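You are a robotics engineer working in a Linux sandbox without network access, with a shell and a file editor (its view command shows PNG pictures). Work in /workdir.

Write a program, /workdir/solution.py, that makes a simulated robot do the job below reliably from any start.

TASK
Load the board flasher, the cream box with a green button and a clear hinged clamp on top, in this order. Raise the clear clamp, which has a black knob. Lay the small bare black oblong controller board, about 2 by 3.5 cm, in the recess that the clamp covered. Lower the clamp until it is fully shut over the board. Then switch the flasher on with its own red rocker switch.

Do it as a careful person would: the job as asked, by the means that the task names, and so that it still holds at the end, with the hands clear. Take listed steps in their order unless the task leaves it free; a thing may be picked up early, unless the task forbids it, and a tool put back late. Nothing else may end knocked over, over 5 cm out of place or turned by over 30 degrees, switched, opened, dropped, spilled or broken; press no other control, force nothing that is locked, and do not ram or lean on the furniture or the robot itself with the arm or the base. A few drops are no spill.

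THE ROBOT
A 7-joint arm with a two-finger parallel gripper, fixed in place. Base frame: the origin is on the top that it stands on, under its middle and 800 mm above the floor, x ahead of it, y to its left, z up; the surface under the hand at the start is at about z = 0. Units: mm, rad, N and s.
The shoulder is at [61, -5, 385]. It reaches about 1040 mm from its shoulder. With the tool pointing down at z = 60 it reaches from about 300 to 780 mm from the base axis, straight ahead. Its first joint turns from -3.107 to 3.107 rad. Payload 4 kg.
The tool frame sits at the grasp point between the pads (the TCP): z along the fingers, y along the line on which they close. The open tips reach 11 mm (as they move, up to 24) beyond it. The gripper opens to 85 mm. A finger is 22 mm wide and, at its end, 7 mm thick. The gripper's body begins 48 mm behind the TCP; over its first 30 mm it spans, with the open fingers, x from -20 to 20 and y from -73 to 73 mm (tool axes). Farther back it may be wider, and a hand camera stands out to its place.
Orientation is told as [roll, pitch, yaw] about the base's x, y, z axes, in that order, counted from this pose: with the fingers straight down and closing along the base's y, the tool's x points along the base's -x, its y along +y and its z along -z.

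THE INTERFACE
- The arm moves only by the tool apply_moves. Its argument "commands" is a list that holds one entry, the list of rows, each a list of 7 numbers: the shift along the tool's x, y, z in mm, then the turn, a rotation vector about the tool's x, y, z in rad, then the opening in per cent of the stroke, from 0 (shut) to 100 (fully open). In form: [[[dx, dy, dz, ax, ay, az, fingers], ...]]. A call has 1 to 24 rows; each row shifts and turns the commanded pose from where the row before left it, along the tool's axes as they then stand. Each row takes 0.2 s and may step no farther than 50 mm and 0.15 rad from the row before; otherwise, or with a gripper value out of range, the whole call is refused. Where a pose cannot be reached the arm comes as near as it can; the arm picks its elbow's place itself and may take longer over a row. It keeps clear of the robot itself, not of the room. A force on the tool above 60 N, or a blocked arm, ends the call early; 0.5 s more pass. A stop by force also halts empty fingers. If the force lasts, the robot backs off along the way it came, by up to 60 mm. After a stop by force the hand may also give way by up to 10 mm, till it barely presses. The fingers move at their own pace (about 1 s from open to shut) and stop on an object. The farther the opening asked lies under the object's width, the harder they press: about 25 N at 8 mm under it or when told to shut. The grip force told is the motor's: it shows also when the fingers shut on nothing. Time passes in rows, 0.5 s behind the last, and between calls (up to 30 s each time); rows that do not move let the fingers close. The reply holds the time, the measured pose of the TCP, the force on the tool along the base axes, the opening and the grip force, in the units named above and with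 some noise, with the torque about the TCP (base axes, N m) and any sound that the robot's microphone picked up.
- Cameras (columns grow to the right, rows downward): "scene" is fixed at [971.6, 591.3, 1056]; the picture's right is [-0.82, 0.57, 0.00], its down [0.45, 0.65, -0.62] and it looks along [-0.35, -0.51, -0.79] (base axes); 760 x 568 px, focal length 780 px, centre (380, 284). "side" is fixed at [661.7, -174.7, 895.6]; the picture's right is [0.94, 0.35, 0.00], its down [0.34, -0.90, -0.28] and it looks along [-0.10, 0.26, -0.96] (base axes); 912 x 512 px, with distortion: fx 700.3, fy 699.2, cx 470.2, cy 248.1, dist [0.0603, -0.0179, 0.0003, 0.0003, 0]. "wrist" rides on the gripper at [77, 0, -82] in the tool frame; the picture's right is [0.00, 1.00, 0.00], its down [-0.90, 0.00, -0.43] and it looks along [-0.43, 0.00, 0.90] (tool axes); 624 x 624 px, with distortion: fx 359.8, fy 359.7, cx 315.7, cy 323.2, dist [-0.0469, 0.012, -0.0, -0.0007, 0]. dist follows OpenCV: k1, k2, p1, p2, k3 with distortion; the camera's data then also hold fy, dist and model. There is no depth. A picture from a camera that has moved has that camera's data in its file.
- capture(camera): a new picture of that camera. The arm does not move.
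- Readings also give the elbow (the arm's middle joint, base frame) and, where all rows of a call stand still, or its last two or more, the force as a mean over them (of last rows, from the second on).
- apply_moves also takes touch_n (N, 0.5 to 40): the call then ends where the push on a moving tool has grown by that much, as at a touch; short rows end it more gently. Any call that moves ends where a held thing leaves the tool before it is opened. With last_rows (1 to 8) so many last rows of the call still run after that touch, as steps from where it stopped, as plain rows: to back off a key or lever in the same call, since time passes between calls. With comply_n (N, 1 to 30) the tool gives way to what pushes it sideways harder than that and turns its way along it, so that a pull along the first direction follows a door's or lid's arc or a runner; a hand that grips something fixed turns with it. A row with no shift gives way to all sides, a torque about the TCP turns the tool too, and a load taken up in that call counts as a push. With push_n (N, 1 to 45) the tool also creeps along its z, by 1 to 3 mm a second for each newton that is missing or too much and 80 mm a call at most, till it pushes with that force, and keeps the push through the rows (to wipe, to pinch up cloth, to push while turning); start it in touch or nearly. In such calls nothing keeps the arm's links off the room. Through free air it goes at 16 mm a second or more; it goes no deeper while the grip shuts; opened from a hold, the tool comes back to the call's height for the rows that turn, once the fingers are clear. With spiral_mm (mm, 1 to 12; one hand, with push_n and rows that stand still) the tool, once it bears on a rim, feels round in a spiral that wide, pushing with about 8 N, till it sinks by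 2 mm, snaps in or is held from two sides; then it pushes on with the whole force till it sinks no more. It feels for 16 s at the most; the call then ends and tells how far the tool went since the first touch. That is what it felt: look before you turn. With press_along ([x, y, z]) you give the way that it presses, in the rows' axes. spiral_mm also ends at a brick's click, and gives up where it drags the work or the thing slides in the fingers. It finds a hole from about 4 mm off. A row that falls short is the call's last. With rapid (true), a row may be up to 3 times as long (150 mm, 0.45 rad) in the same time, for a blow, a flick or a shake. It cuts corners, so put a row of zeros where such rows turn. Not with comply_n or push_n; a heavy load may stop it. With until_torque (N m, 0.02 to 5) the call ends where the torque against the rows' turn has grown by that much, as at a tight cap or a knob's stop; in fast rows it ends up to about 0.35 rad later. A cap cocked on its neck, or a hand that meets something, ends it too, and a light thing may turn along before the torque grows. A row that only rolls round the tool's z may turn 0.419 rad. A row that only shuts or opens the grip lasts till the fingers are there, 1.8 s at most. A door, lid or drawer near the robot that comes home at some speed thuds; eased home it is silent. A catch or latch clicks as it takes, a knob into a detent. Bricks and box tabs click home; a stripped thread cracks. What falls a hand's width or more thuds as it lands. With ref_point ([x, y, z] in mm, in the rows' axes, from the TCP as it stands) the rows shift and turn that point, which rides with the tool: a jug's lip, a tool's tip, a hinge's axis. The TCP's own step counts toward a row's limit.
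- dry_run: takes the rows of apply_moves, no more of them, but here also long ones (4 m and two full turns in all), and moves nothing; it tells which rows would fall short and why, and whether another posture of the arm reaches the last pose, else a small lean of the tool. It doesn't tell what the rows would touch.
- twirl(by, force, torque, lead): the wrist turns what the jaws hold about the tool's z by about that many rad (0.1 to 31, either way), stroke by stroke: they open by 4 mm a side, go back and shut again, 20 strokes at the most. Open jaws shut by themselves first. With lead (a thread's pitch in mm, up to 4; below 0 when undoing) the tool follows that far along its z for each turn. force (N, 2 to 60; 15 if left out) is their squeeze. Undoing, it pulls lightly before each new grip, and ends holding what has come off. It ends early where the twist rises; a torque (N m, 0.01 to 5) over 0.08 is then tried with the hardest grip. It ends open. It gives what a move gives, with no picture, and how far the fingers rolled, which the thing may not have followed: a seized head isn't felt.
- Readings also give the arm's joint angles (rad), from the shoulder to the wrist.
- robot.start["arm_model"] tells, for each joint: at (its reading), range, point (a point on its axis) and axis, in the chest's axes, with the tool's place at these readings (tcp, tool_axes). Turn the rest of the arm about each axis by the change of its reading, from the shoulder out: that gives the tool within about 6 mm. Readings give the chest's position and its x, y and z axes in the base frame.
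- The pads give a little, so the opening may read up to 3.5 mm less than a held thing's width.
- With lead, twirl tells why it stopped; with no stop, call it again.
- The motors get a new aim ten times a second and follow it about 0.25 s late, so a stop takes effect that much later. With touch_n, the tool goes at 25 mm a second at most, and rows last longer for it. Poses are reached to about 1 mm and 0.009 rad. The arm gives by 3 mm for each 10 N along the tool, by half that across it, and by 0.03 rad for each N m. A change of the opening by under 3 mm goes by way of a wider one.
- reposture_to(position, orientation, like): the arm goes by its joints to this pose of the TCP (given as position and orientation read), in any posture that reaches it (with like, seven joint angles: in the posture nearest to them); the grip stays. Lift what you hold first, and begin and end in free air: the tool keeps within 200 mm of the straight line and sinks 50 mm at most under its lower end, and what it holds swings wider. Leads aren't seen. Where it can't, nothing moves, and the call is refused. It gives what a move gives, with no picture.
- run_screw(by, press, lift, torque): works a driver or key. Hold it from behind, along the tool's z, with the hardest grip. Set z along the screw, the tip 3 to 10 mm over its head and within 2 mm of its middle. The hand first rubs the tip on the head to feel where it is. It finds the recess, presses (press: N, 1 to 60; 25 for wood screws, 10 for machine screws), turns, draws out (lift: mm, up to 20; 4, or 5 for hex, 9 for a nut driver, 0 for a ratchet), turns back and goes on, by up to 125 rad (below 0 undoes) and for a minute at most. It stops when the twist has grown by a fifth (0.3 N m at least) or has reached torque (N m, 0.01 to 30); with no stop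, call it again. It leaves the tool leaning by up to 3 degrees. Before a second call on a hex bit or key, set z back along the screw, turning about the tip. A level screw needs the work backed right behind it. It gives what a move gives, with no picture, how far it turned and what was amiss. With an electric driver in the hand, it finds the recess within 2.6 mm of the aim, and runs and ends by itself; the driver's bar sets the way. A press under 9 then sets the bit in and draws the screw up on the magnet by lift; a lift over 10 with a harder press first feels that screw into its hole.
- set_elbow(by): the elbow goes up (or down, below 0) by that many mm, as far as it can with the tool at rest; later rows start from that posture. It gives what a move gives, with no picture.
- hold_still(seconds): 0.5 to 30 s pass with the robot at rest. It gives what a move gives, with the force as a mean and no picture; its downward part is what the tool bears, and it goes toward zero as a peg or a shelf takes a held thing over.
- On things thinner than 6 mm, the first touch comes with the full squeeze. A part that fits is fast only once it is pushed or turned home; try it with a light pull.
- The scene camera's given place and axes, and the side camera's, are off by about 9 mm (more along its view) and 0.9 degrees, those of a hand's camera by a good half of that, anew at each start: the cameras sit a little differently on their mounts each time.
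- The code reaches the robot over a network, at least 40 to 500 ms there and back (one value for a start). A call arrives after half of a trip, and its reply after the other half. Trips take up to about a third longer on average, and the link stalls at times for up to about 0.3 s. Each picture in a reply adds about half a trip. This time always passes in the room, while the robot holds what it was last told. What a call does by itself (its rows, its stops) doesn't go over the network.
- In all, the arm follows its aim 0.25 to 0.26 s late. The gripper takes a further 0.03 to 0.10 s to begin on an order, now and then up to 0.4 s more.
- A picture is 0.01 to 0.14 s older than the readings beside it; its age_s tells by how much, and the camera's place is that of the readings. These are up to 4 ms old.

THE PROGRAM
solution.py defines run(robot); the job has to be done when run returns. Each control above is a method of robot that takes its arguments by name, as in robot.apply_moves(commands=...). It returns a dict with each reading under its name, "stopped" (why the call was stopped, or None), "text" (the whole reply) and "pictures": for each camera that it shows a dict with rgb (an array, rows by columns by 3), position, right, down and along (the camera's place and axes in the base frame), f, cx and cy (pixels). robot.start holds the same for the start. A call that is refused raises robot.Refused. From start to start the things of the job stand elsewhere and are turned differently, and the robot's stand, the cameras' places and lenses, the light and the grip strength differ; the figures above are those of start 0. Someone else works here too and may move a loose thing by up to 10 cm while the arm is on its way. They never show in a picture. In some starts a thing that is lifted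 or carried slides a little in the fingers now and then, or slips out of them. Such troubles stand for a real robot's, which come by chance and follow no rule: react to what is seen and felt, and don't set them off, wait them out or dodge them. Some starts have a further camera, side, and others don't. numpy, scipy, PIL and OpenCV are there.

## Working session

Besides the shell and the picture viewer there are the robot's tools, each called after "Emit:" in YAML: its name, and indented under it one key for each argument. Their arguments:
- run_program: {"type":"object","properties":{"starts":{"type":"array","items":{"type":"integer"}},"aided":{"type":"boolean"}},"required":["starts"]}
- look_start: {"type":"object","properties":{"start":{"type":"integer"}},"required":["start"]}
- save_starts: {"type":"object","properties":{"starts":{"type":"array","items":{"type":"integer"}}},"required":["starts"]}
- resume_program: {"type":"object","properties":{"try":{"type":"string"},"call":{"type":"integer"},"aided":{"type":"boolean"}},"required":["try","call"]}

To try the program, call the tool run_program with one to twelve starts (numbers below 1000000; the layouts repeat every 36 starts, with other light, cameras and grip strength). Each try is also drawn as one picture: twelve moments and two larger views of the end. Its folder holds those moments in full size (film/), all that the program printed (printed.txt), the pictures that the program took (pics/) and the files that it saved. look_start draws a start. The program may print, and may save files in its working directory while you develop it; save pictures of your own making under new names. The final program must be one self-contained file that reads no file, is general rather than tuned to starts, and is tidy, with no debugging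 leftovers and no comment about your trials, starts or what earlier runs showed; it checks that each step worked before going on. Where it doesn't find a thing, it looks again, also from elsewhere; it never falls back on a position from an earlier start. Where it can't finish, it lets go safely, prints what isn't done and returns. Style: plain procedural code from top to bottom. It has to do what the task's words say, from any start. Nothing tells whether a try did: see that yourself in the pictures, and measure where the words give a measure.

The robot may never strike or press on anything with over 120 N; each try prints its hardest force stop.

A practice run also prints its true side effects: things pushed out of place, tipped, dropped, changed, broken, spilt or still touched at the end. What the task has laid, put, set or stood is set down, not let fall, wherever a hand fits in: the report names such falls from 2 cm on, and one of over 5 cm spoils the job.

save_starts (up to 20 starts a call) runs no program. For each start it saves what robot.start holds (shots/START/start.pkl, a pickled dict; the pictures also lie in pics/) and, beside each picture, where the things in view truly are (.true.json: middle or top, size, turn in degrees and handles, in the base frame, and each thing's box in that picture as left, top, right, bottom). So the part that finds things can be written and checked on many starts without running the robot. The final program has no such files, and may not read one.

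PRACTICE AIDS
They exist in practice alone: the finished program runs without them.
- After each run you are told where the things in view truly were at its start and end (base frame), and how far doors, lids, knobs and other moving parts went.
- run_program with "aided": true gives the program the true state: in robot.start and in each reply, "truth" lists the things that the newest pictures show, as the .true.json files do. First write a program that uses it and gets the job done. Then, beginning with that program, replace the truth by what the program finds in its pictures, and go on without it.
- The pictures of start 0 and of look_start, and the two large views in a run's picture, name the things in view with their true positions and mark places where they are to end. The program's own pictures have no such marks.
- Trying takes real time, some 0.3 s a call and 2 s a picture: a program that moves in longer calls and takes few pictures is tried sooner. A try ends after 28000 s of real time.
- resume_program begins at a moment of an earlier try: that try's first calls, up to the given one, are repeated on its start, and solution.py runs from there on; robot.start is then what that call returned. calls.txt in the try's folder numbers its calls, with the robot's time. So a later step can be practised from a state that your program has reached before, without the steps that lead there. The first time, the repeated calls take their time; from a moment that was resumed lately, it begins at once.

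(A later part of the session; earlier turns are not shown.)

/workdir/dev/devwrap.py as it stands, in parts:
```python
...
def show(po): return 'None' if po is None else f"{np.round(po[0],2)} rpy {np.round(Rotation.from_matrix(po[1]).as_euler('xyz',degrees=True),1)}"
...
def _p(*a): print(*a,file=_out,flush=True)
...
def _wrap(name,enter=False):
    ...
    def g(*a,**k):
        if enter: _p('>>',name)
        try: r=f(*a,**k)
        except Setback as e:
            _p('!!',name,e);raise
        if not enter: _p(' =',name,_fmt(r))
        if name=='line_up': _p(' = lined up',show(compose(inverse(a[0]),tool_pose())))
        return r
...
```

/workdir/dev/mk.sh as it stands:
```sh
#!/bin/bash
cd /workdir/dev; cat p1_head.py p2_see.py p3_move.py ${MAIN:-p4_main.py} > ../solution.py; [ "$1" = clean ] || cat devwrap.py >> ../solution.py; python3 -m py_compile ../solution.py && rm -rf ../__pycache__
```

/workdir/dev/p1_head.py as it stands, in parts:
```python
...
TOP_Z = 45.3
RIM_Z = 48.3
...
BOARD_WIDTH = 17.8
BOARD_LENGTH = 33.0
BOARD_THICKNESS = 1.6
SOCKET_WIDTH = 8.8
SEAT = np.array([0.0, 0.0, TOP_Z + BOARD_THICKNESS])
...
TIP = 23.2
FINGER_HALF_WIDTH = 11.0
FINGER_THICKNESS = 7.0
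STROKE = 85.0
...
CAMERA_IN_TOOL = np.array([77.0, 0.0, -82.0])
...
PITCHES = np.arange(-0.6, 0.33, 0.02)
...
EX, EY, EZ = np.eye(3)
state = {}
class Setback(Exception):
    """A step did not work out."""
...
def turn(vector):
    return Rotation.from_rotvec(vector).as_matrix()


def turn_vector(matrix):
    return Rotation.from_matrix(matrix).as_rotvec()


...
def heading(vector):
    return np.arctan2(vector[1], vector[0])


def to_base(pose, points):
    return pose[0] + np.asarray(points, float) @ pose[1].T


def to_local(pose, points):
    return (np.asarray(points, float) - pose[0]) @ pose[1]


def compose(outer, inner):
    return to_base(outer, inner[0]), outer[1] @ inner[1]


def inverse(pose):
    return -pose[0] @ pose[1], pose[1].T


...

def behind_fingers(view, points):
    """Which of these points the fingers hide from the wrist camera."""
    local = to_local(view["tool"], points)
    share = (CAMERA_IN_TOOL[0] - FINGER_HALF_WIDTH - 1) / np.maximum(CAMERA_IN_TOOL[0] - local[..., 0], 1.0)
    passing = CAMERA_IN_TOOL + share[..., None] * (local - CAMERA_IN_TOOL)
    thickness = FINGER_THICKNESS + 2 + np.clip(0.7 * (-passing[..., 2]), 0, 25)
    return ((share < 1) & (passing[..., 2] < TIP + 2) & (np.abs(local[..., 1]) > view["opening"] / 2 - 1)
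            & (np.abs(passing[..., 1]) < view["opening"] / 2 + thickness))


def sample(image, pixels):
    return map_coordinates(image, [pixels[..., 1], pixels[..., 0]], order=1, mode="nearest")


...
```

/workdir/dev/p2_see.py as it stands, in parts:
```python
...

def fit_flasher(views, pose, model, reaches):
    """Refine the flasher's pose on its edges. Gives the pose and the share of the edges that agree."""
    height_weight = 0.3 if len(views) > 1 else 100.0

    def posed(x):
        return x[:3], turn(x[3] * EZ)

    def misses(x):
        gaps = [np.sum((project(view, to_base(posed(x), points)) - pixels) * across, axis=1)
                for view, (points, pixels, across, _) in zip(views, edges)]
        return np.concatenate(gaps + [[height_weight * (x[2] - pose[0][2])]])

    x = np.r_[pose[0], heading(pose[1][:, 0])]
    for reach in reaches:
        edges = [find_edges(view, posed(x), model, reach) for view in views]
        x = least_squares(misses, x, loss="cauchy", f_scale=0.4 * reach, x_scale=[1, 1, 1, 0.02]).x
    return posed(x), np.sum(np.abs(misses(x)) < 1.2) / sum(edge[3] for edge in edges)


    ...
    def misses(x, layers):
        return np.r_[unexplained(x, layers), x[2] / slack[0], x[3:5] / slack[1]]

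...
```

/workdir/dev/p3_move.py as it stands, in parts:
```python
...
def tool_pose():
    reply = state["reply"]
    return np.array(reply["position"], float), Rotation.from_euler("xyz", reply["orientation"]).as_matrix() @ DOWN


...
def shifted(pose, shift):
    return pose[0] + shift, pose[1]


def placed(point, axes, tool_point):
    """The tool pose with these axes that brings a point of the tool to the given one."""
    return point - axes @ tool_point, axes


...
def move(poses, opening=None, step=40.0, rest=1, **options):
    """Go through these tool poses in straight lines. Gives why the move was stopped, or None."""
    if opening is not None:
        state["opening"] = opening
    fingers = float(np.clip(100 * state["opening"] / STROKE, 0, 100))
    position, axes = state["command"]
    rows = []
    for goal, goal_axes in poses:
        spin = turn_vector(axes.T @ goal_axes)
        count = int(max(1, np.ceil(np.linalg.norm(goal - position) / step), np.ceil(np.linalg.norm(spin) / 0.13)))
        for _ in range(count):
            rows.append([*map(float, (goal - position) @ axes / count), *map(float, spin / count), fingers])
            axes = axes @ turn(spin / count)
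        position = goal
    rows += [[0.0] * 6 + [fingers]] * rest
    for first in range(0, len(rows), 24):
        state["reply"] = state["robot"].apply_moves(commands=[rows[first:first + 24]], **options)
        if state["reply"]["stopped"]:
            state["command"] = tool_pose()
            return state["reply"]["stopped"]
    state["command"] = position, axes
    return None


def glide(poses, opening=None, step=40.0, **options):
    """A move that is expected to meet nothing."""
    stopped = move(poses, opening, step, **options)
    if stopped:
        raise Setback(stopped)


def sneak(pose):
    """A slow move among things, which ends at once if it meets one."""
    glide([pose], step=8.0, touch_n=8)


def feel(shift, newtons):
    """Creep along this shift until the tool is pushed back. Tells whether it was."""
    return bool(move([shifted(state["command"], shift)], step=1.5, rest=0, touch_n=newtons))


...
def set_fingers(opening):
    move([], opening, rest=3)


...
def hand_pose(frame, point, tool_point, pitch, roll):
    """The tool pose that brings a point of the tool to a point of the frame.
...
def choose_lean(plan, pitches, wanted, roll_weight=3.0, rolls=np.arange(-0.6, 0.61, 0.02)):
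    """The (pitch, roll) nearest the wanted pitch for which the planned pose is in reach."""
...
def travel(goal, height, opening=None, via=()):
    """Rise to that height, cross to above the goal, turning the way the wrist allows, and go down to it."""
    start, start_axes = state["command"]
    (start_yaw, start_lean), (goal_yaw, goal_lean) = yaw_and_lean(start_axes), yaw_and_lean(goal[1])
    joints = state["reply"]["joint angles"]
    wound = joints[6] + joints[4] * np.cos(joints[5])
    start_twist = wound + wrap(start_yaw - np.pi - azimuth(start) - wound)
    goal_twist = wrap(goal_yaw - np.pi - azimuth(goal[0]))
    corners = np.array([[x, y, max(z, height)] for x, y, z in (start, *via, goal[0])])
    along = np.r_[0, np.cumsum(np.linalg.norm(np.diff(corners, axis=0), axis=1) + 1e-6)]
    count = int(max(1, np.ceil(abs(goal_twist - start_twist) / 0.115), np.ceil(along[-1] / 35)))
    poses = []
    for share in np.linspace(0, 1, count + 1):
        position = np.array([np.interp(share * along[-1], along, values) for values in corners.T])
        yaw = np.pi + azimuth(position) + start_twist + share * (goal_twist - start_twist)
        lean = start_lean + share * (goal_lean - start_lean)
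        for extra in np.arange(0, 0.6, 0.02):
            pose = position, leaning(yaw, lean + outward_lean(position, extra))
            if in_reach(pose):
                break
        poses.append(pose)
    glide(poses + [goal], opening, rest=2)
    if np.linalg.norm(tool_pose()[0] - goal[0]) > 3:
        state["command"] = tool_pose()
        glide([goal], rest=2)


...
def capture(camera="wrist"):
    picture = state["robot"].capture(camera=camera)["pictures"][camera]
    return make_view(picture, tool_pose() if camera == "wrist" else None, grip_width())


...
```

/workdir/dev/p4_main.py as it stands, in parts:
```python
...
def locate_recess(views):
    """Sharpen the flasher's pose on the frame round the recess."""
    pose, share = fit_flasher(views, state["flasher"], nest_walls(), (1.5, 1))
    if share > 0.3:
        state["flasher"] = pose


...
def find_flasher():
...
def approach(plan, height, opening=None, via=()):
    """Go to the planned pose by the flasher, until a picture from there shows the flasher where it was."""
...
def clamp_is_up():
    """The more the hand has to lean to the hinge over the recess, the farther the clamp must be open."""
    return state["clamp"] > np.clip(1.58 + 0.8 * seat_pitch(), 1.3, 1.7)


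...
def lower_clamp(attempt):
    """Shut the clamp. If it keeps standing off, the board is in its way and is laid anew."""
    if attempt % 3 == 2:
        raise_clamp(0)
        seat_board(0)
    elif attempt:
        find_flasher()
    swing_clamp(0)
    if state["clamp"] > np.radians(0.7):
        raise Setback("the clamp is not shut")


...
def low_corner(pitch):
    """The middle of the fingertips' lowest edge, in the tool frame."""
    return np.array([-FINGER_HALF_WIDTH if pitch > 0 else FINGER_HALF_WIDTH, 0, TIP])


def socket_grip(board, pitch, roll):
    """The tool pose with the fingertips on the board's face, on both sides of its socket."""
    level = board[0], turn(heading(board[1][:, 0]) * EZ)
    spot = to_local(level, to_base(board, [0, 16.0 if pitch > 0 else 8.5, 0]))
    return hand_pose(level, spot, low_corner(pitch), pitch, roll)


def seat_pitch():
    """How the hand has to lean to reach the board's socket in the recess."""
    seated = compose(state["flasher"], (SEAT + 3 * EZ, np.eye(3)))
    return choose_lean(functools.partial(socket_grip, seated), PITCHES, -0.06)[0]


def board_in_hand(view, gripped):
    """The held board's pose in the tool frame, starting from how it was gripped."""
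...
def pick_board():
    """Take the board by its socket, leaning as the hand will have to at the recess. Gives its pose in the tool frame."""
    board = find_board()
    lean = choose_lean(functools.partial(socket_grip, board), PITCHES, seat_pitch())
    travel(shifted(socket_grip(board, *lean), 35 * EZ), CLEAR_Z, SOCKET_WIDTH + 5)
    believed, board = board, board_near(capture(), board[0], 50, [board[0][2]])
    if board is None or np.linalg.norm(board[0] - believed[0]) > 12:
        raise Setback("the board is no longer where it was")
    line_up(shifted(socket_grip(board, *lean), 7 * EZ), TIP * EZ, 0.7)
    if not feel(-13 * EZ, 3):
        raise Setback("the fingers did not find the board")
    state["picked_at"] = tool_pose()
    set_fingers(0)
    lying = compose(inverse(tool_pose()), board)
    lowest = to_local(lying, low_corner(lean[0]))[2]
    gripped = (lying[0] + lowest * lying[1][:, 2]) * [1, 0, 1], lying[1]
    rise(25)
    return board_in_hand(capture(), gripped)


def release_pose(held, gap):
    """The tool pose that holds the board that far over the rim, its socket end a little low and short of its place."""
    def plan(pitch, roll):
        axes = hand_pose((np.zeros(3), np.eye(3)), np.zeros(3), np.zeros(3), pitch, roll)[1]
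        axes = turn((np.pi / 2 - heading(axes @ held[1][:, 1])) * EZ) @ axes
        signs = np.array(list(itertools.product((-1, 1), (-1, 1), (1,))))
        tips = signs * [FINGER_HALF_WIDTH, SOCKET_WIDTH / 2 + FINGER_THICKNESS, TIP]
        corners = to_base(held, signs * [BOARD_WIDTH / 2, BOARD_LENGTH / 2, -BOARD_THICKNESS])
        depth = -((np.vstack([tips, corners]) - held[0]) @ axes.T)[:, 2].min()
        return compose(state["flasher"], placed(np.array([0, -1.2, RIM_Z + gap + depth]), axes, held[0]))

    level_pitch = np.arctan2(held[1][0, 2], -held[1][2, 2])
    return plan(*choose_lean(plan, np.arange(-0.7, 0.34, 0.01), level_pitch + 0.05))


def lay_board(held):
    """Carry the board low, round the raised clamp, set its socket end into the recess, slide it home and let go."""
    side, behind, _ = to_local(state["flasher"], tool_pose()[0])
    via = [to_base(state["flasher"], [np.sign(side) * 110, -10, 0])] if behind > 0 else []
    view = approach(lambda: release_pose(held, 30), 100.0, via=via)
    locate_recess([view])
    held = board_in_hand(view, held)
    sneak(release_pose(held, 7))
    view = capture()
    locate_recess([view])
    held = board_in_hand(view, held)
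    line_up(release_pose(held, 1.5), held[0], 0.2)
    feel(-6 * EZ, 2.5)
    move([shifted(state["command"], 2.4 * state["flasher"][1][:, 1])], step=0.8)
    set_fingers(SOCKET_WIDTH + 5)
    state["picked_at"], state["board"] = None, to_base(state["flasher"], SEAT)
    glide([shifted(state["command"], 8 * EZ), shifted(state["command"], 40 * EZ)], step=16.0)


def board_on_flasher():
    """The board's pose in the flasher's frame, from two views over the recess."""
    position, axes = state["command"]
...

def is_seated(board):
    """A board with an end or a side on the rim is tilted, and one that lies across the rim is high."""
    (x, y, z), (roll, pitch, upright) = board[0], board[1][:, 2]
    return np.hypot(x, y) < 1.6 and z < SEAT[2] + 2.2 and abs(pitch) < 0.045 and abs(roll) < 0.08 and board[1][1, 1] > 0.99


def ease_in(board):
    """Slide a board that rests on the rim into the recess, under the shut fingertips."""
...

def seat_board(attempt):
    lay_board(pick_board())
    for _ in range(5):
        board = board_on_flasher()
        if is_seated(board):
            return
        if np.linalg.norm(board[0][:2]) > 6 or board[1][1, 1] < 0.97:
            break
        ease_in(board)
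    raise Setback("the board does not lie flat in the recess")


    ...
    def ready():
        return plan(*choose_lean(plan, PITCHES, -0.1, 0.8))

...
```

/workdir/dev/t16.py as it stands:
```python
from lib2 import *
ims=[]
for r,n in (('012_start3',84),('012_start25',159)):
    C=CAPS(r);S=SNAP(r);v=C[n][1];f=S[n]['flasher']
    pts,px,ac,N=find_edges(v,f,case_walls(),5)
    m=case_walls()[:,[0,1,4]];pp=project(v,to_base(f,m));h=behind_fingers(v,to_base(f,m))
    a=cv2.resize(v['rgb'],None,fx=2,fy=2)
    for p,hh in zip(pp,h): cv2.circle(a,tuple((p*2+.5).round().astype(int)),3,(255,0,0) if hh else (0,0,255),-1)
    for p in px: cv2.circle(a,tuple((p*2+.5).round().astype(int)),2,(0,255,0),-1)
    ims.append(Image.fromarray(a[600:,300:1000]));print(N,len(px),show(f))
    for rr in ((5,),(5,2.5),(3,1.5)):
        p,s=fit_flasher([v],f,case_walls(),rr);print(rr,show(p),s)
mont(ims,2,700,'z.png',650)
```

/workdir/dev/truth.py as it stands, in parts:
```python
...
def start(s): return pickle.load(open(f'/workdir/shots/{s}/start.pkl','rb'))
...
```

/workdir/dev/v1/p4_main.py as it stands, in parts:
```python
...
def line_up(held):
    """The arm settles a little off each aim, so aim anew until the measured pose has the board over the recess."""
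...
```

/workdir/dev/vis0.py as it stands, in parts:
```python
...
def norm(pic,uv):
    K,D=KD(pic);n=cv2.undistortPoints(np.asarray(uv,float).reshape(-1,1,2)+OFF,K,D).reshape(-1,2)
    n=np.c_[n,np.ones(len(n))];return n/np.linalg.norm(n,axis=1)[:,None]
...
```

View /workdir/dev/z.png

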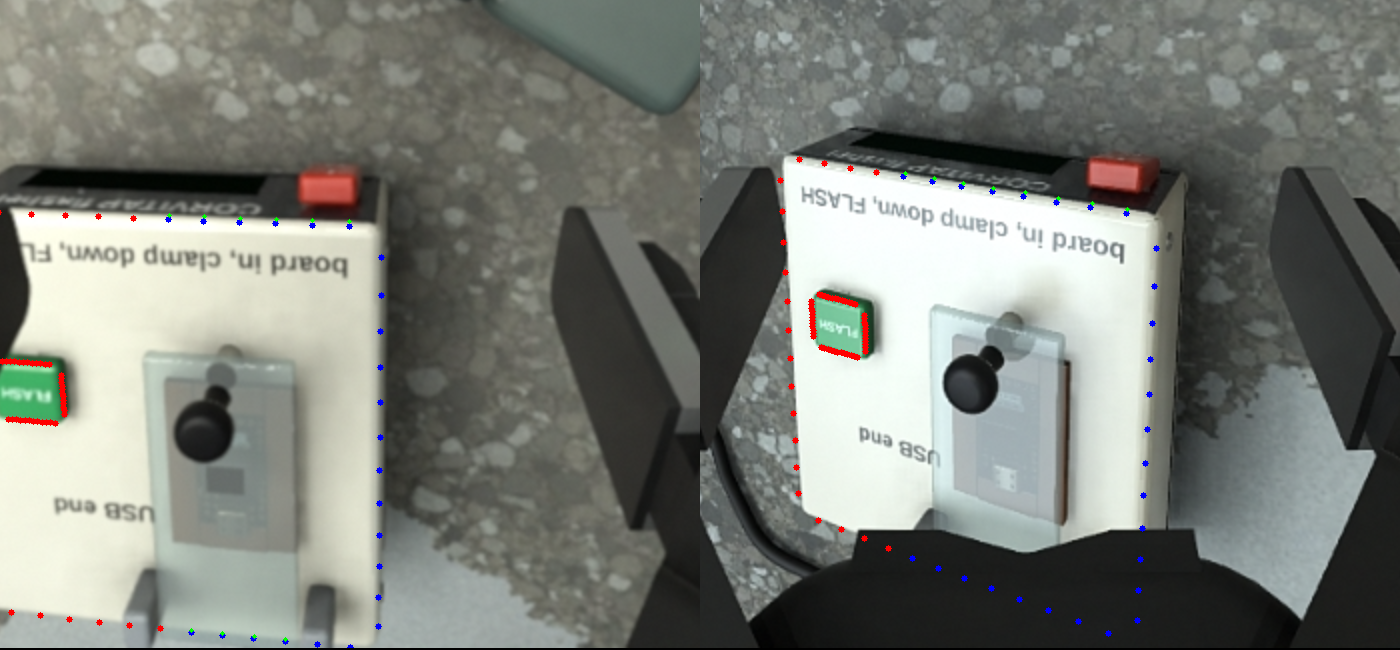

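```bash
cd /workdir/dev && cat > ed.py <<'E'
def sub(f,a,b):
    s=open(f).read(); assert s.count(a)==1,(f,a,s.count(a)); open(f,'w').write(s.replace(a,b))
def func(f,name,new):
    """replace a top-level function by new text"""
    import re
    s=open(f).read();a=s.index(f'def {name}(');m=re.search(r'\n\n\n(?=\S)',s[a:])
    b=a+m.start()+1 if m else len(s)
    if new: s=s[:a]+new.strip('\n')+'\n'+s[b:]
    else: s=s[:a]+s[b+2:]
    open(f,'w').write(s)
E
python3 - <<'E'
from ed import *
func('p1_head.py','behind_fingers','''
def behind_fingers(view, points):
    """Which of these points the fingers hide from the wrist camera."""
    rays = to_local(view["tool"], points) - CAMERA_IN_TOOL
    inner, tip = view["opening"] / 2, TIP - 12 * (view["opening"] / STROKE) ** 2
    hidden = np.zeros(len(points), bool)
    for x in np.linspace(-FINGER_HALF_WIDTH - 1, FINGER_HALF_WIDTH + 1, 9):
        share = (CAMERA_IN_TOOL[0] - x) / np.maximum(-rays[:, 0], 1.0)
        _, y, z = np.abs(CAMERA_IN_TOOL[1]) + (CAMERA_IN_TOOL + share[:, None] * rays).T
        thickness = FINGER_THICKNESS + 1.5 + np.clip(-0.7 * z, 0, 15)
        hidden |= (share < 1.02) & (z < tip + 1.5) & (np.abs(y) > inner - 1.2) & (np.abs(y) < inner + thickness)
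    return hidden
'''.replace('np.abs(CAMERA_IN_TOOL[1]) + ',''))
sub('p2_see.py','''        return np.concatenate(gaps + [[height_weight * (x[2] - pose[0][2])]])''','''        return np.concatenate(gaps + [(x[:3] - pose[0]) * [0.02, 0.02, height_weight]])''')
sub('p2_see.py','''np.sum(np.abs(misses(x)) < 1.2)''','''np.sum(np.abs(misses(x)[:-3]) < 1.2)''')
sub('p2_see.py','def fit_flasher(views, pose, model, reaches):','def fit_flasher(views, pose, model, reaches):')
sub('p2_see.py','0.3 if len(views) > 1 else','0.3 if len(views) > 2 else')
func('p4_main.py','socket_grip','''
def socket_grip(board, pitch, roll):
    """The tool pose with the fingertips on the board's face, on both sides of its socket."""
    return hand_pose(board, [0, 16.0 if pitch > 0 else 8.5, 0], low_corner(pitch), pitch, roll)
''')
func('p4_main.py','seat_pitch','''
def seat_pitch():
    """How the hand has to lean to the board in order to reach the recess with it."""
    entering = compose(state["flasher"], (SEAT + 5 * EZ, turn(ENTRY_TILT * EX)))
    return choose_lean(functools.partial(socket_grip, entering), PITCHES + ENTRY_TILT, -0.07)[0]
''')
sub('p1_head.py','SEAT = ','ENTRY_TILT = 0.07\nSEAT = ')
sub('p4_main.py','PITCHES, seat_pitch())','PITCHES + ENTRY_TILT, seat_pitch())')
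sub('p4_main.py','1.58 + 0.8 * seat_pitch()','1.52 + 0.8 * seat_pitch()')
func('p4_main.py','release_pose','''
def entry_pose(held, gap):
    """The tool pose that holds the board that far over the rim, its free end low and a little short of its place.

    Also gives how far the hand can go down from there with the fingers off the rim and the board off the floor.
    """
    signs = np.array(list(itertools.product((-1, 1), (-1, 1), (1,))))
    tips = signs * [FINGER_HALF_WIDTH, SOCKET_WIDTH / 2 + FINGER_THICKNESS + 2, TIP]
    corners = to_base(held, signs * [BOARD_WIDTH / 2, BOARD_LENGTH / 2, -BOARD_THICKNESS])

    def plan(pitch, roll):
        axes = hand_pose((np.zeros(3), np.eye(3)), np.zeros(3), np.zeros(3), pitch, roll)[1]
        axes = turn((np.pi / 2 - heading(axes @ held[1][:, 1])) * EZ) @ axes
        depth = -((np.vstack([tips, corners]) - held[0]) @ axes.T)[:, 2].min()
        return compose(state["flasher"], placed(np.array([0, 1.2, RIM_Z + gap + depth]), axes, held[0]))

    level_pitch = np.arctan2(held[1][0, 2], -held[1][2, 2])
    pose = plan(*choose_lean(plan, np.arange(-0.7, 0.34, 0.01), level_pitch - ENTRY_TILT))
    lowest_tip, lowest_corner = (to_local(state["flasher"], to_base(pose, part))[:, 2].min() for part in (tips, corners))
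    return pose, min(lowest_tip - RIM_Z - 1.0, lowest_corner - TOP_Z - 0.3)
''')
func('p4_main.py','lay_board','''
def lay_board(held):
    """Carry the board low, round the raised clamp, dip its free end into the recess, slide it home and let go."""
    side, behind, _ = to_local(state["flasher"], tool_pose()[0])
    via = [to_base(state["flasher"], [np.sign(side) * 110, -10, 0])] if behind > 0 and abs(side) > 30 else []
    view = approach(lambda: entry_pose(held, 25)[0], 100.0, via=via)
    locate_recess([view])
    held = board_in_hand(view, held)
    sneak(entry_pose(held, 6)[0])
    view = capture()
    locate_recess([view])
    held = board_in_hand(view, held)
    pose, depth = entry_pose(held, 1.0)
    line_up(pose, held[0], 0.2)
    feel((pose[0][2] - depth - tool_pose()[0][2]) * EZ, 3)
    move([shifted(state["command"], -2.2 * state["flasher"][1][:, 1])], step=0.8)
    capture()
    set_fingers(SOCKET_WIDTH + 4)
    state["picked_at"], state["board"] = None, to_base(state["flasher"], SEAT)
    glide([shifted(state["command"], 8 * EZ), shifted(state["command"], 40 * EZ)], step=16.0)
''')
func('p4_main.py','ease_in','')
func('p4_main.py','is_seated','''
def is_seated(board):
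    """A board with its socket, an end or a side on the rim is tilted; one that lies across the rim is high."""
    (x, y, z), (side_tilt, end_tilt, _) = board[0], board[1][:, 2]
    return (np.hypot(x, y) < 1.5 and z < SEAT[2] + 2 and board[1][1, 1] > 0.99
            and abs(side_tilt) < 0.07 and -0.022 < end_tilt < 0.04)
''')
func('p4_main.py','seat_board','''
def seat_board(attempt):
    lay_board(pick_board())
    if not is_seated(board_on_flasher()):
        raise Setback("the board does not lie flat in the recess")
''')
sub('p4_main.py','''    if attempt:
        find_flasher()
    view = approach(lambda: shifted(ready(), 60''','''    if attempt:
        find_flasher()
    view = approach(lambda: shifted(ready(), 60''')
E
python3 t16.py; ./mk.sh
```

```text
49 46 [795.1   -6.14  -0.17] rpy [ 0.    0.   76.16]
(5,) [795.87  -5.94  -0.17] rpy [ 0.    0.   76.56] 0.7551020408163265
(5, 2.5) [795.93  -5.82  -0.17] rpy [ 0.    0.   76.61] 0.7959183673469388
(3, 1.5) [795.93  -5.8   -0.17] rpy [ 0.    0.   76.61] 0.8333333333333334
81 72 [890.77 -30.19  -0.22] rpy [ 0.    0.   37.07]
(5,) [890.59 -31.13  -0.22] rpy [ 0.    0.   37.73] 0.8271604938271605
(5, 2.5) [890.59 -31.13  -0.22] rpy [ 0.    0.   37.82] 0.8024691358024691
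(3, 1.5) [890.6  -31.12  -0.22] rpy [ 0.    0.   37.86] 0.8024691358024691
```

```bash
cd /workdir/dev && python3 - <<'E'
from ed import *
func('p3_move.py','line_up','''
def line_up(point, tolerance):
    """The arm settles a little off each aim, so aim anew until this point of the tool is where it was sent."""
    goal = state["command"]
    for attempt in range(30):
        now = tool_pose()
        miss = to_base(now, point) - to_base(goal, point)
        spin = turn_vector(now[1] @ goal[1].T)
        across = abs(miss @ goal[1][:, 1]) + abs(spin[2]) * BOARD_LENGTH / 2
        if max(across, 0.5 * np.linalg.norm(miss)) < tolerance + 0.01 * attempt:
            return
        state["command"] = placed(to_base(goal, point) + 0.65 * miss, turn(0.5 * spin) @ goal[1], point)
        glide([goal], rest=2)
''')
sub('p3_move.py','''    if np.linalg.norm(tool_pose()[0] - goal[0]) > 3:
        state["command"] = tool_pose()
        glide([goal], rest=2)
''','''    line_up(TIP * EZ, 1.1)
''')
sub('p3_move.py','''        if state["reply"]["stopped"]:
            state["command"] = tool_pose()
            return state["reply"]["stopped"]
''','''        stopped = state["reply"]["stopped"] or ("out of reach" in state["reply"]["text"] and "the arm fell short")
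        if stopped:
            state["command"] = tool_pose()
            return stopped
''')
sub('p3_move.py','step=8.0, touch_n=8)','step=8.0, rest=2, touch_n=8)')
sub('p4_main.py','''    line_up(shifted(socket_grip(board, *lean), 7 * EZ), TIP * EZ, 0.7)
''','''    sneak(shifted(socket_grip(board, *lean), 7 * EZ))
    line_up(TIP * EZ, 0.7)
''')
sub('p4_main.py','''    line_up(pose, held[0], 0.2)
''','''    sneak(pose)
    line_up(held[0], 0.2)
''')
sub('devwrap.py',"""        if name=='line_up': _p(' = lined up',show(compose(inverse(a[0]),tool_pose())))""","""        if name=='line_up' and a[1]<0.5: _p(' = lined up',show(compose(inverse(state['command']),tool_pose())))""")
sub('devwrap.py',"if not enter: _p(","if not enter and r is not None: _p(")
E
./mk.sh
cat > sm.sh <<'E'
#!/bin/bash
# summary of runs: sm.sh 013
for d in /workdir/runs/$1_*; do echo "== $(basename $d)"; grep -h "^!! \(raise\|seat\|lower\|switch\)\|board_on_flasher\|is_seated\|display_is\|left the tool;.*measured one$" $d/log.txt | grep -v "^!! \(lay\|pick\)" | sed 's/ q\[[^]]*\]//; s/; the commanded.*//; s/  */ /g' | cut -c1-150; grep -h "capture.*'board'" $d/log.txt | tail -1 | sed 's/  */ /g'; done
E
chmod +x sm.sh
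```

```text
(no output)
```

Emit:
run_program:
  starts: [30,25,1,4,17,11]
  aided: true

```text
start 30: the program ran to its end; ended at 196 s after 94 calls; force stops 0; side effects: none; picture: runs/013_start30/film.png
truly, at the start (base frame, mm): flasher clamp middle [885.0, 50.0, 57.0], turned to -0.0 degrees (shut 0.0, open 105.0); controller board middle [595.0, -87.0, 8.0], turned -42.0 degrees; flasher nest top [884.0, 50.0, 46.0], turned -134.0 degrees; flasher switch middle [849.0, 119.0, 25.0], turned to -12.0 degrees (shut -12.0, open 12.0); test key a middle [597.0, -277.0, 44.0], slid to -0.0 (shut 0.0, open 4.0); test key s middle [617.0, -297.0, 44.0], slid to -0.0 (shut 0.0, open 4.0); cross screwdriver middle [573.0, -219.0, 15.0], turned 43.0 degrees; key tester switch middle [574.0, -292.0, 21.0], turned to -12.0 degrees (shut -12.0, open 12.0); test key d middle [636.0, -317.0, 44.0], slid to -0.0 (shut 0.0, open 4.0); wrapped base plate middle [451.0, -111.0, 9.0], turned -45.0 degrees; key tester middle [646.0, -288.0, 20.0], turned -45.0 degrees; test key f middle [656.0, -337.0, 44.0], slid to -0.0 (shut 0.0, open 4.0); block battery middle [697.0, -286.0, 31.0], turned -45.0 degrees; cable middle [591.0, -61.0, 6.0], turned to 0.0 degrees (shut -55.0, open 55.0); white ribbon cable middle [574.0, -43.0, 6.0], turned -45.0 degrees; cable middle [484.0, -19.0, 5.0], turned to 0.0 degrees (shut -55.0, open 55.0)
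truly, at the end (base frame, mm): flasher clamp middle [888.0, 45.0, 57.0], turned to -0.0 degrees (shut 0.0, open 105.0); controller board middle [888.0, 46.0, 48.0], turned -133.0 degrees; flasher nest top [887.0, 46.0, 46.0], turned -133.0 degrees; flasher switch middle [851.0, 114.0, 26.0], turned to 12.0 degrees (shut -12.0, open 12.0); flash button middle [835.0, 19.0, 48.0], slid to -0.0 (shut 0.0, open 3.0); board flasher middle [870.0, 35.0, 31.0], turned -133.0 degrees; bag of audio jacks middle [717.0, 104.0, 8.0], turned -45.0 degrees; bag of diodes middle [670.0, 153.0, 9.0], turned -45.0 degrees; board flasher cord middle [973.0, 52.0, 9.0]; cable middle [676.0, 21.0, 6.0], turned to 0.0 degrees (shut -55.0, open 55.0); white ribbon cable middle [659.0, 39.0, 6.0], turned -45.0 degrees; board flasher plug middle [1073.0, 111.0, 88.0], turned -45.0 degrees; cable middle [642.0, 57.0, 6.0], turned to -0.0 degrees (shut -55.0, open 55.0); cable middle [625.0, 75.0, 6.0], turned to -0.0 degrees (shut -55.0, open 55.0); bag of thumb boards middle [627.0, 199.0, 7.0], turned -45.0 degrees; cable middle [616.0, 94.0, 5.0], turned to -0.0 degrees (shut -55.0, open 55.0)
truly, parts that move: flasher clamp turns from 0 (shut) to 105 (open) degrees: -0 at the start, -0 to 86.2 on the way, -0 at the end; flasher switch turns from -12 (shut) to 12 (open) degrees: -12 at the start, -12 to 12 on the way, 12 at the end; test key a slides from 0 (shut) to 4 (open) mm: -0 at the start, -0 to -0 on the way, -0 at the end; test key s slides from 0 (shut) to 4 (open) mm: -0 at the start, -0 to -0 on the way, -0 at the end; key tester switch turns from -12 (shut) to 12 (open) degrees: -12 at the start, -12 to -12 on the way, -12 at the end; test key d slides from 0 (shut) to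 4 (open) mm: -0 at the start, -0 to -0 on the way, -0 at the end; test key f slides from 0 (shut) to 4 (open) mm: -0 at the start, -0 to -0 on the way, -0 at the end; cable turns from -55 (shut) to 55 (open) degrees: 0 at the start, 0 to 0.1 on the way, 0.1 at the end
The board is clamped in the flasher and the flasher is on.

start 25: the program ran to its end; ended at 177 s after 93 calls; force stops 0; side effects: none; picture: runs/013_start25/film.png
truly, at the start (base frame, mm): flasher clamp middle [895.0, -28.0, 57.0], turned to -0.0 degrees (shut 0.0, open 105.0); controller board middle [538.0, -70.0, 7.0], turned -45.0 degrees; flasher nest top [895.0, -28.0, 45.0], turned 38.0 degrees; flasher switch middle [920.0, -101.0, 25.0], turned to -12.0 degrees (shut -12.0, open 12.0); sensor chip middle [533.0, 105.0, 12.0], turned -50.0 degrees; sensor lens middle [550.0, 118.0, 12.0], turned -51.0 degrees; sensor box lid middle [593.0, 130.0, 18.0], turned to 160.1 degrees (shut 0.0, open 182.0); round sensor board middle [560.0, 88.0, 11.0], turned -51.0 degrees; wrapped holder board middle [522.0, 176.0, 7.0], turned -45.0 degrees; sensor box middle [552.0, 96.0, 9.0], turned -51.0 degrees; desk mat middle [513.0, 159.0, 3.0], turned -45.0 degrees; controller box lid middle [512.0, 65.0, 8.0], turned to 180.3 degrees (shut 0.0, open 182.0); bag of rubber pads middle [461.0, 129.0, 7.0], turned -45.0 degrees; flattened mat sleeve middle [448.0, 119.0, 0.0], turned -45.0 degrees; cable middle [573.0, 56.0, 5.0], turned to -0.0 degrees (shut -55.0, open 55.0); cable middle [595.0, 75.0, 5.0], turned to -0.0 degrees (shut -55.0, open 55.0)
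truly, at the end (base frame, mm): flasher clamp middle [890.0, -26.0, 57.0], turned to -0.0 degrees (shut 0.0, open 105.0); controller board middle [891.0, -27.0, 48.0], turned 35.0 degrees; flasher nest top [890.0, -27.0, 45.0], turned 35.0 degrees; flasher switch middle [912.0, -101.0, 25.0], turned to 12.0 degrees (shut -12.0, open 12.0); label printer lid middle [1053.0, -163.0, 82.0], turned to -0.0 degrees (shut 0.0, open 105.0); label printer switch middle [954.0, -208.0, 31.0], turned to -12.0 degrees (shut -12.0, open 12.0); flash button middle [947.0, -12.0, 47.0], slid to -0.0 (shut 0.0, open 3.0); print button middle [1020.0, -239.0, 80.0], slid to -0.0 (shut 0.0, open 3.0); board flasher middle [910.0, -20.0, 31.0], turned 35.0 degrees; label printer middle [1023.0, -193.0, 39.0], turned -45.0 degrees; trackball middle [856.0, -233.0, 21.0], turned -45.0 degrees; ball rest ring middle [856.0, -233.0, 4.0], turned -45.0 degrees; number keycap middle [935.0, -312.0, 22.0], turned -45.0 degrees; number keycap middle [955.0, -332.0, 22.0], turned -45.0 degrees; case screw middle [837.0, -317.0, 7.0], turned 101.0 degrees; keycap sampler middle [955.0, -332.0, 9.0], turned -45.0 degrees
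truly, parts that move: flasher clamp turns from 0 (shut) to 105 (open) degrees: -0 at the start, -0 to 104 on the way, -0 at the end; flasher switch turns from -12 (shut) to 12 (open) degrees: -12 at the start, -12 to 12 on the way, 12 at the end; sensor box lid turns from 0 (shut) to 182 (open) degrees: 160.1 at the start, 160.1 to 160.1 on the way, 160.1 at the end; controller box lid turns from 0 (shut) to 182 (open) degrees: 180.3 at the start, 180.3 to 180.3 on the way, 180.3 at the end; cable turns from -55 (shut) to 55 (open) degrees: -0 at the start, -0 to -0 on the way, -0 at the end; cable turns from -55 (shut) to 55 (open) degrees: -0 at the start, -0 to -0 on the way, -0 at the end; flash button slides from 0 (shut) to 3 (open) mm: -0 at the start, -0 to -0 on the way, -0 at the end; cable turns from -55 (shut) to 55 (open) degrees: 0 at the start, 0 to 0 on the way, 0 at the end
The board is clamped in the flasher and the flasher is on.

start 1: the program ran to its end; ended at 202 s after 91 calls; force stops 0; side effects: none; picture: runs/013_start1/film.png
truly, at the start (base frame, mm): flasher clamp middle [872.0, -11.0, 57.0], turned to -0.0 degrees (shut 0.0, open 105.0); controller board middle [538.0, -70.0, 7.0], turned -45.0 degrees; flasher nest top [871.0, -11.0, 45.0], turned -30.0 degrees; flasher switch middle [813.0, -63.0, 25.0], turned to -12.0 degrees (shut -12.0, open 12.0); test key a middle [597.0, -277.0, 44.0], slid to -0.0 (shut 0.0, open 4.0); key tester switch middle [574.0, -291.0, 21.0], turned to -12.0 degrees (shut -12.0, open 12.0); cross screwdriver middle [573.0, -219.0, 15.0], turned 43.0 degrees; wrapped base plate middle [451.0, -111.0, 9.0], turned -45.0 degrees; test key s middle [617.0, -297.0, 44.0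], slid to -0.0 (shut 0.0, open 4.0); test key d middle [637.0, -317.0, 44.0], slid to -0.0 (shut 0.0, open 4.0); key tester middle [646.0, -288.0, 20.0], turned -45.0 degrees; test key f middle [656.0, -336.0, 44.0], slid to -0.0 (shut 0.0, open 4.0); wrapped right keyboard case middle [343.0, -6.0, 28.0], turned -45.0 degrees; cable middle [484.0, -18.0, 5.0], turned to 0.0 degrees (shut -55.0, open 55.0); block battery middle [697.0, -286.0, 31.0], turned -45.0 degrees; cable middle [591.0, -60.0, 6.0], turned to 0.0 degrees (shut -55.0, open 55.0)
truly, at the end (base frame, mm): flasher clamp middle [868.0, -12.0, 57.0], turned to -0.0 degrees (shut 0.0, open 105.0); controller board middle [868.0, -12.0, 48.0], turned -26.0 degrees; flasher nest top [868.0, -12.0, 45.0], turned -26.0 degrees; flasher switch middle [813.0, -67.0, 25.0], turned to 12.0 degrees (shut -12.0, open 12.0); flash button middle [908.0, -55.0, 47.0], slid to -0.0 (shut 0.0, open 3.0); board flasher middle [883.0, -26.0, 31.0], turned -26.0 degrees; trackball middle [856.0, -233.0, 21.0], turned -45.0 degrees; keycap puller middle [722.0, -220.0, 8.0], turned -37.0 degrees; ball rest ring middle [856.0, -233.0, 4.0], turned -45.0 degrees; cable middle [676.0, 21.0, 6.0], turned to 0.0 degrees (shut -55.0, open 55.0); label printer switch middle [954.0, -208.0, 31.0], turned to -12.0 degrees (shut -12.0, open 12.0); cable middle [637.0, -17.0, 6.0], turned to 0.0 degrees (shut -55.0, open 55.0); white ribbon cable middle [659.0, 40.0, 6.0], turned -45.0 degrees; block battery middle [697.0, -286.0, 31.0], turned -45.0 degrees; white ribbon cable middle [618.0, 0.0, 6.0], turned -45.0 degrees; bag of audio jacks middle [717.0, 104.0, 8.0], turned -45.0 degrees
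truly, parts that move: flasher clamp turns from 0 (shut) to 105 (open) degrees: -0 at the start, -0 to 92.9 on the way, -0 at the end; flasher switch turns from -12 (shut) to 12 (open) degrees: -12 at the start, -12 to 12 on the way, 12 at the end; test key a slides from 0 (shut) to 4 (open) mm: -0 at the start, -0 to -0 on the way, -0 at the end; key tester switch turns from -12 (shut) to 12 (open) degrees: -12 at the start, -12 to -12 on the way, -12 at the end; test key s slides from 0 (shut) to 4 (open) mm: -0 at the start, -0 to -0 on the way, -0 at the end; test key d slides from 0 (shut) to 4 (open) mm: -0 at the start, -0 to -0 on the way, -0 at the end; test key f slides from 0 (shut) to 4 (open) mm: -0 at the start, -0 to -0 on the way, -0 at the end; cable turns from -55 (shut) to 55 (open) degrees: 0 at the start, 0 to 0 on the way, 0 at the end
The board is clamped in the flasher and the flasher is on.

start 4: the program ran to its end; ended at 204 s after 84 calls; force stops 0; side effects: none; picture: runs/013_start4/film.png
truly, at the start (base frame, mm): flasher clamp middle [686.0, 180.0, 57.0], turned to -0.0 degrees (shut 0.0, open 105.0); controller board middle [361.0, 106.0, 7.0], turned -45.0 degrees; flasher nest top [687.0, 180.0, 45.0], turned 52.0 degrees; flasher switch middle [729.0, 115.0, 25.0], turned to -12.0 degrees (shut -12.0, open 12.0); sensor chip middle [356.0, 281.0, 12.0], turned -50.0 degrees; sensor lens middle [373.0, 294.0, 12.0], turned -51.0 degrees; round sensor board middle [383.0, 264.0, 11.0], turned -51.0 degrees; sensor box lid middle [417.0, 306.0, 18.0], turned to 160.1 degrees (shut 0.0, open 182.0); sensor box middle [375.0, 273.0, 9.0], turned -51.0 degrees; controller box lid middle [336.0, 241.0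, 8.0], turned to 180.3 degrees (shut 0.0, open 182.0); wrapped holder board middle [346.0, 353.0, 7.0], turned -45.0 degrees; desk mat middle [336.0, 336.0, 3.0], turned -45.0 degrees; bag of rubber pads middle [285.0, 305.0, 7.0], turned -45.0 degrees; cable middle [396.0, 232.0, 5.0], turned to -0.0 degrees (shut -55.0, open 55.0); rainbow ribbon cable middle [374.0, 213.0, 5.0], turned -45.0 degrees; cable middle [418.0, 251.0, 5.0], turned to -0.0 degrees (shut -55.0, open 55.0)
truly, at the end (base frame, mm): flasher clamp middle [685.0, 180.0, 57.0], turned to -0.0 degrees (shut 0.0, open 105.0); controller board middle [685.0, 179.0, 48.0], turned 52.0 degrees; flasher nest top [685.0, 179.0, 45.0], turned 52.0 degrees; flasher switch middle [728.0, 115.0, 25.0], turned to 12.0 degrees (shut -12.0, open 12.0); flash button middle [735.0, 211.0, 47.0], slid to -0.0 (shut 0.0, open 3.0); label printer lid middle [876.0, 14.0, 82.0], turned to -0.0 degrees (shut 0.0, open 105.0); board flasher middle [702.0, 192.0, 31.0], turned 52.0 degrees; label printer switch middle [777.0, -32.0, 31.0], turned to -12.0 degrees (shut -12.0, open 12.0); label printer middle [846.0, -16.0, 39.0], turned -45.0 degrees; print button middle [843.0, -62.0, 80.0], slid to -0.0 (shut 0.0, open 3.0); trackball middle [679.0, -57.0, 21.0], turned -45.0 degrees; ball rest ring middle [679.0, -57.0, 4.0], turned -45.0 degrees; board flasher plug middle [896.0, 288.0, 88.0], turned -45.0 degrees; board flasher cord middle [766.0, 299.0, 13.0]; label printer cord middle [978.0, 108.0, 13.0]; number keycap middle [758.0, -136.0, 22.0], turned -45.0 degrees
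truly, parts that move: flasher clamp turns from 0 (shut) to 105 (open) degrees: -0 at the start, -0 to 105 on the way, -0 at the end; flasher switch turns from -12 (shut) to 12 (open) degrees: -12 at the start, -12 to 12 on the way, 12 at the end; sensor box lid turns from 0 (shut) to 182 (open) degrees: 160.1 at the start, 160.1 to 160.1 on the way, 160.1 at the end; controller box lid turns from 0 (shut) to 182 (open) degrees: 180.3 at the start, 180.3 to 180.3 on the way, 180.3 at the end; cable turns from -55 (shut) to 55 (open) degrees: -0 at the start, -0 to -0 on the way, -0 at the end; cable turns from -55 (shut) to 55 (open) degrees: -0 at the start, -0 to -0 on the way, -0 at the end; flash button slides from 0 (shut) to 3 (open) mm: -0 at the start, -0 to -0 on the way, -0 at the end; cable turns from -55 (shut) to 55 (open) degrees: 0 at the start, 0 to 0 on the way, 0 at the end
The board is clamped in the flasher and the flasher is on.

start 17: the program ran to its end; ended at 321 s after 118 calls; force stops 0; side effects: none; picture: runs/013_start17/film.png
truly, at the start (base frame, mm): flasher clamp middle [803.0, 117.0, 57.0], turned to -0.0 degrees (shut 0.0, open 105.0); controller board middle [454.0, 21.0, 8.0], turned 118.0 degrees; flasher nest top [803.0, 117.0, 45.0], turned 70.0 degrees; flasher switch middle [863.0, 68.0, 25.0], turned to -12.0 degrees (shut -12.0, open 12.0); test key a middle [526.0, -206.0, 44.0], slid to -0.0 (shut 0.0, open 4.0); test key s middle [546.0, -226.0, 44.0], slid to -0.0 (shut 0.0, open 4.0); cross screwdriver middle [502.0, -148.0, 15.0], turned 43.0 degrees; test key d middle [566.0, -246.0, 44.0], slid to -0.0 (shut 0.0, open 4.0); key tester switch middle [503.0, -221.0, 21.0], turned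 to -12.0 degrees (shut -12.0, open 12.0); wrapped base plate middle [381.0, -41.0, 9.0], turned -45.0 degrees; cable middle [521.0, 10.0, 6.0], turned to 0.0 degrees (shut -55.0, open 55.0); key tester middle [575.0, -217.0, 20.0], turned -45.0 degrees; test key f middle [586.0, -266.0, 44.0], slid to -0.0 (shut 0.0, open 4.0); white ribbon cable middle [503.0, 28.0, 6.0], turned -45.0 degrees; block battery middle [626.0, -215.0, 31.0], turned -45.0 degrees; cable middle [486.0, 46.0, 6.0], turned to -0.0 degrees (shut -55.0, open 55.0)
truly, at the end (base frame, mm): flasher clamp middle [754.0, 136.0, 95.0], turned to 104.7 degrees (shut 0.0, open 105.0); controller board middle [618.0, -25.0, 1.0], turned 179.0 degrees; flasher nest top [803.0, 117.0, 45.0], turned 69.0 degrees; flasher switch middle [863.0, 68.0, 25.0], turned to -12.0 degrees (shut -12.0, open 12.0); cable middle [566.0, 54.0, 6.0], turned to -0.0 degrees (shut -55.0, open 55.0); cable middle [521.0, 10.0, 6.0], turned to 0.0 degrees (shut -55.0, open 55.0); white ribbon cable middle [548.0, 71.0, 6.0], turned -45.0 degrees; white ribbon cable middle [503.0, 29.0, 6.0], turned -45.0 degrees; cable middle [606.0, 92.0, 6.0], turned to 0.0 degrees (shut -55.0, open 55.0); keycap puller middle [651.0, -149.0, 8.0], turned -37.0 degrees; cable middle [530.0, 88.0, 6.0], turned to -0.0 degrees (shut -55.0, open 55.0); white ribbon cable middle [589.0, 110.0, 6.0], turned -45.0 degrees; cable middle [486.0, 46.0, 6.0], turned to 0.0 degrees (shut -55.0, open 55.0); cable middle [572.0, 128.0, 6.0], turned to -0.0 degrees (shut -55.0, open 55.0); cable middle [512.0, 105.0, 6.0], turned to 0.0 degrees (shut -55.0, open 55.0); cable middle [469.0, 64.0, 6.0], turned to -0.0 degrees (shut -55.0, open 55.0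)
truly, parts that move: flasher clamp turns from 0 (shut) to 105 (open) degrees: -0 at the start, -0 to 104.7 on the way, 104.7 at the end; flasher switch turns from -12 (shut) to 12 (open) degrees: -12 at the start, -12 to -12 on the way, -12 at the end; test key a slides from 0 (shut) to 4 (open) mm: -0 at the start, -0 to -0 on the way, -0 at the end; test key s slides from 0 (shut) to 4 (open) mm: -0 at the start, -0 to -0 on the way, -0 at the end; test key d slides from 0 (shut) to 4 (open) mm: -0 at the start, -0 to -0 on the way, -0 at the end; key tester switch turns from -12 (shut) to 12 (open) degrees: -12 at the start, -12 to -12 on the way, -12 at the end; cable turns from -55 (shut) to 55 (open) degrees: 0 at the start, 0 to 0 on the way, 0 at the end; test key f slides from 0 (shut) to 4 (open) mm: -0 at the start, -0 to -0 on the way, -0 at the end
Setback: the board sits askew in the fingers
Setback: the board sits askew in the fingers
Setback: the board sits askew in the fingers
Setback: the board sits askew in the fingers
Setback: stopped in row 3: the held thing left the tool; the commanded pose is now the measured one
Setback: stopped in row 3: the held thing left the tool; the commanded pose is now the measured one
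Not done: laying the board in the recess, shutting the clamp, switching the flasher on

start 11: the program ran to its end; ended at 244 s after 104 calls; force stops 0; side effects: none; picture: runs/013_start11/film.png
truly, at the start (base frame, mm): flasher clamp middle [787.0, 1.0, 57.0], turned to -0.0 degrees (shut 0.0, open 105.0); controller board middle [439.0, 34.0, 8.0], turned -55.0 degrees; flasher nest top [787.0, 0.0, 45.0], turned -54.0 degrees; flasher switch middle [713.0, -23.0, 25.0], turned to -12.0 degrees (shut -12.0, open 12.0); test key a middle [526.0, -206.0, 44.0], slid to -0.0 (shut 0.0, open 4.0); test key s middle [546.0, -226.0, 44.0], slid to -0.0 (shut 0.0, open 4.0); test key d middle [566.0, -246.0, 44.0], slid to -0.0 (shut 0.0, open 4.0); cross screwdriver middle [502.0, -148.0, 15.0], turned 43.0 degrees; key tester switch middle [503.0, -221.0, 21.0], turned to -12.0 degrees (shut -12.0, open 12.0); block battery middle [626.0, -215.0, 31.0], turned -45.0 degrees; key tester middle [575.0, -217.0, 20.0], turned -45.0 degrees; test key f middle [586.0, -266.0, 44.0], slid to -0.0 (shut 0.0, open 4.0); keycap puller middle [651.0, -149.0, 8.0], turned -37.0 degrees; cable middle [521.0, 10.0, 6.0], turned to 0.0 degrees (shut -55.0, open 55.0); white ribbon cable middle [503.0, 28.0, 6.0], turned -45.0 degrees; wrapped base plate middle [381.0, -41.0, 9.0], turned -45.0 degrees
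truly, at the end (base frame, mm): flasher clamp middle [786.0, 0.0, 57.0], turned to -0.0 degrees (shut 0.0, open 105.0); controller board middle [785.0, -1.0, 48.0], turned -52.0 degrees; flasher nest top [786.0, -1.0, 45.0], turned -53.0 degrees; flasher switch middle [712.0, -25.0, 25.0], turned to 12.0 degrees (shut -12.0, open 12.0); flash button middle [802.0, -57.0, 47.0], slid to -0.0 (shut 0.0, open 3.0); board flasher middle [793.0, -20.0, 31.0], turned -53.0 degrees; keycap puller middle [651.0, -149.0, 8.0], turned -37.0 degrees; trackball middle [785.0, -162.0, 21.0], turned -45.0 degrees; ball rest ring middle [785.0, -162.0, 4.0], turned -45.0 degrees; cable middle [566.0, 54.0, 6.0], turned to 0.0 degrees (shut -55.0, open 55.0); cable middle [606.0, 92.0, 6.0], turned to 0.0 degrees (shut -55.0, open 55.0); block battery middle [626.0, -215.0, 31.0], turned -45.0 degrees; cable middle [521.0, 10.0, 6.0], turned to 0.0 degrees (shut -55.0, open 55.0); white ribbon cable middle [548.0, 71.0, 6.0], turned -45.0 degrees; white ribbon cable middle [588.0, 110.0, 6.0], turned -45.0 degrees; label printer switch middle [883.0, -138.0, 31.0], turned to -12.0 degrees (shut -12.0, open 12.0)
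truly, parts that move: flasher clamp turns from 0 (shut) to 105 (open) degrees: -0 at the start, -0 to 103 on the way, -0 at the end; flasher switch turns from -12 (shut) to 12 (open) degrees: -12 at the start, -12 to 12 on the way, 12 at the end; test key a slides from 0 (shut) to 4 (open) mm: -0 at the start, -0 to -0 on the way, -0 at the end; test key s slides from 0 (shut) to 4 (open) mm: -0 at the start, -0 to -0 on the way, -0 at the end; test key d slides from 0 (shut) to 4 (open) mm: -0 at the start, -0 to -0 on the way, -0 at the end; key tester switch turns from -12 (shut) to 12 (open) degrees: -12 at the start, -12 to -12 on the way, -12 at the end; test key f slides from 0 (shut) to 4 (open) mm: -0 at the start, -0 to -0 on the way, -0 at the end; cable turns from -55 (shut) to 55 (open) degrees: 0 at the start, 0 to 0 on the way, 0 at the end
The board is clamped in the flasher and the flasher is on.
```

```bash
cd /workdir/dev && ./sm.sh 013
```

```text
== 013_start1
 = board_on_flasher [-0.2 -0.09 47.1 ] rpy [-0.1 0.4 0.2]
 = is_seated True
 = display_is_lit False
 = display_is_lit True
 #89 capture ('clamp', -0.0) ('board', -26.0, 0, [868.0, -12.0, 48.0], [45.0, 50.0]) ('nest', [868.0, -12.0, 45.0], -26.0) ('switch', 12.0)
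== 013_start11
 = board_on_flasher [-0.11 -0.25 47.26] rpy [-0.1 1.1 1.4]
 = is_seated True
 = display_is_lit False
 = display_is_lit True
 #102 capture ('clamp', -0.0) ('board', -52.0, 0, [785.0, -1.0, 48.0], [45.0, 50.0]) ('nest', [786.0, -1.0, 45.0], -53.0) ('switch', 12.0)
== 013_start17
!! seat_board the board sits askew in the fingers
!! seat_board the board sits askew in the fingers
!! seat_board the board sits askew in the fingers
!! seat_board the board sits askew in the fingers
 #106 t278.0 [614.0, -20.5, 52.8] [-0.015, 0.012, 1.55] F[-0.2, -0.6, -0.7] w0.0 stopped in row 3: the held thing left the tool
!! seat_board stopped in row 3: the held thing left the tool
 #116 t317.3 [602.3, -20.8, 49.6] [-0.023, -0.005, 1.67] F[0.3, 0.0, 0.9] w0.0 stopped in row 3: the held thing left the tool
!! seat_board stopped in row 3: the held thing left the tool
 #112 capture ('clamp', 104.7) ('board', -174.0, 173, [603.0, -25.0, 1.0], [-3.0, 6.0]) ('nest', [803.0, 117.0, 45.0], 69.0) ('switch', -12.0)
== 013_start25
 = board_on_flasher [ 0.59 -0.01 46.28] rpy [ 0.2 0.9 -0.1]
 = is_seated True
 = display_is_lit False
 = display_is_lit True
 #91 capture ('clamp', -0.0) ('board', 35.0, 0, [891.0, -27.0, 48.0], [45.0, 50.0]) ('nest', [890.0, -27.0, 45.0], 35.0) ('switch', 12.0)
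== 013_start30
 = board_on_flasher [-0.21 0.18 47.15] rpy [0.4 0.1 0.4]
 = is_seated True
 = display_is_lit False
 = display_is_lit True
 #92 capture ('clamp', -0.0) ('board', -133.0, 0, [888.0, 46.0, 48.0], [46.0, 51.0]) ('nest', [887.0, 46.0, 46.0], -133.0) ('switch', 12.0)
== 013_start4
 = board_on_flasher [-0.03 -0.55 47.41] rpy [-0.5 0.6 0. ]
 = is_seated True
 = display_is_lit False
 = display_is_lit True
 #82 capture ('clamp', -0.0) ('board', 52.0, 0, [685.0, 179.0, 48.0], [45.0, 50.0]) ('nest', [685.0, 179.0, 45.0], 52.0) ('switch', 12.0)
```

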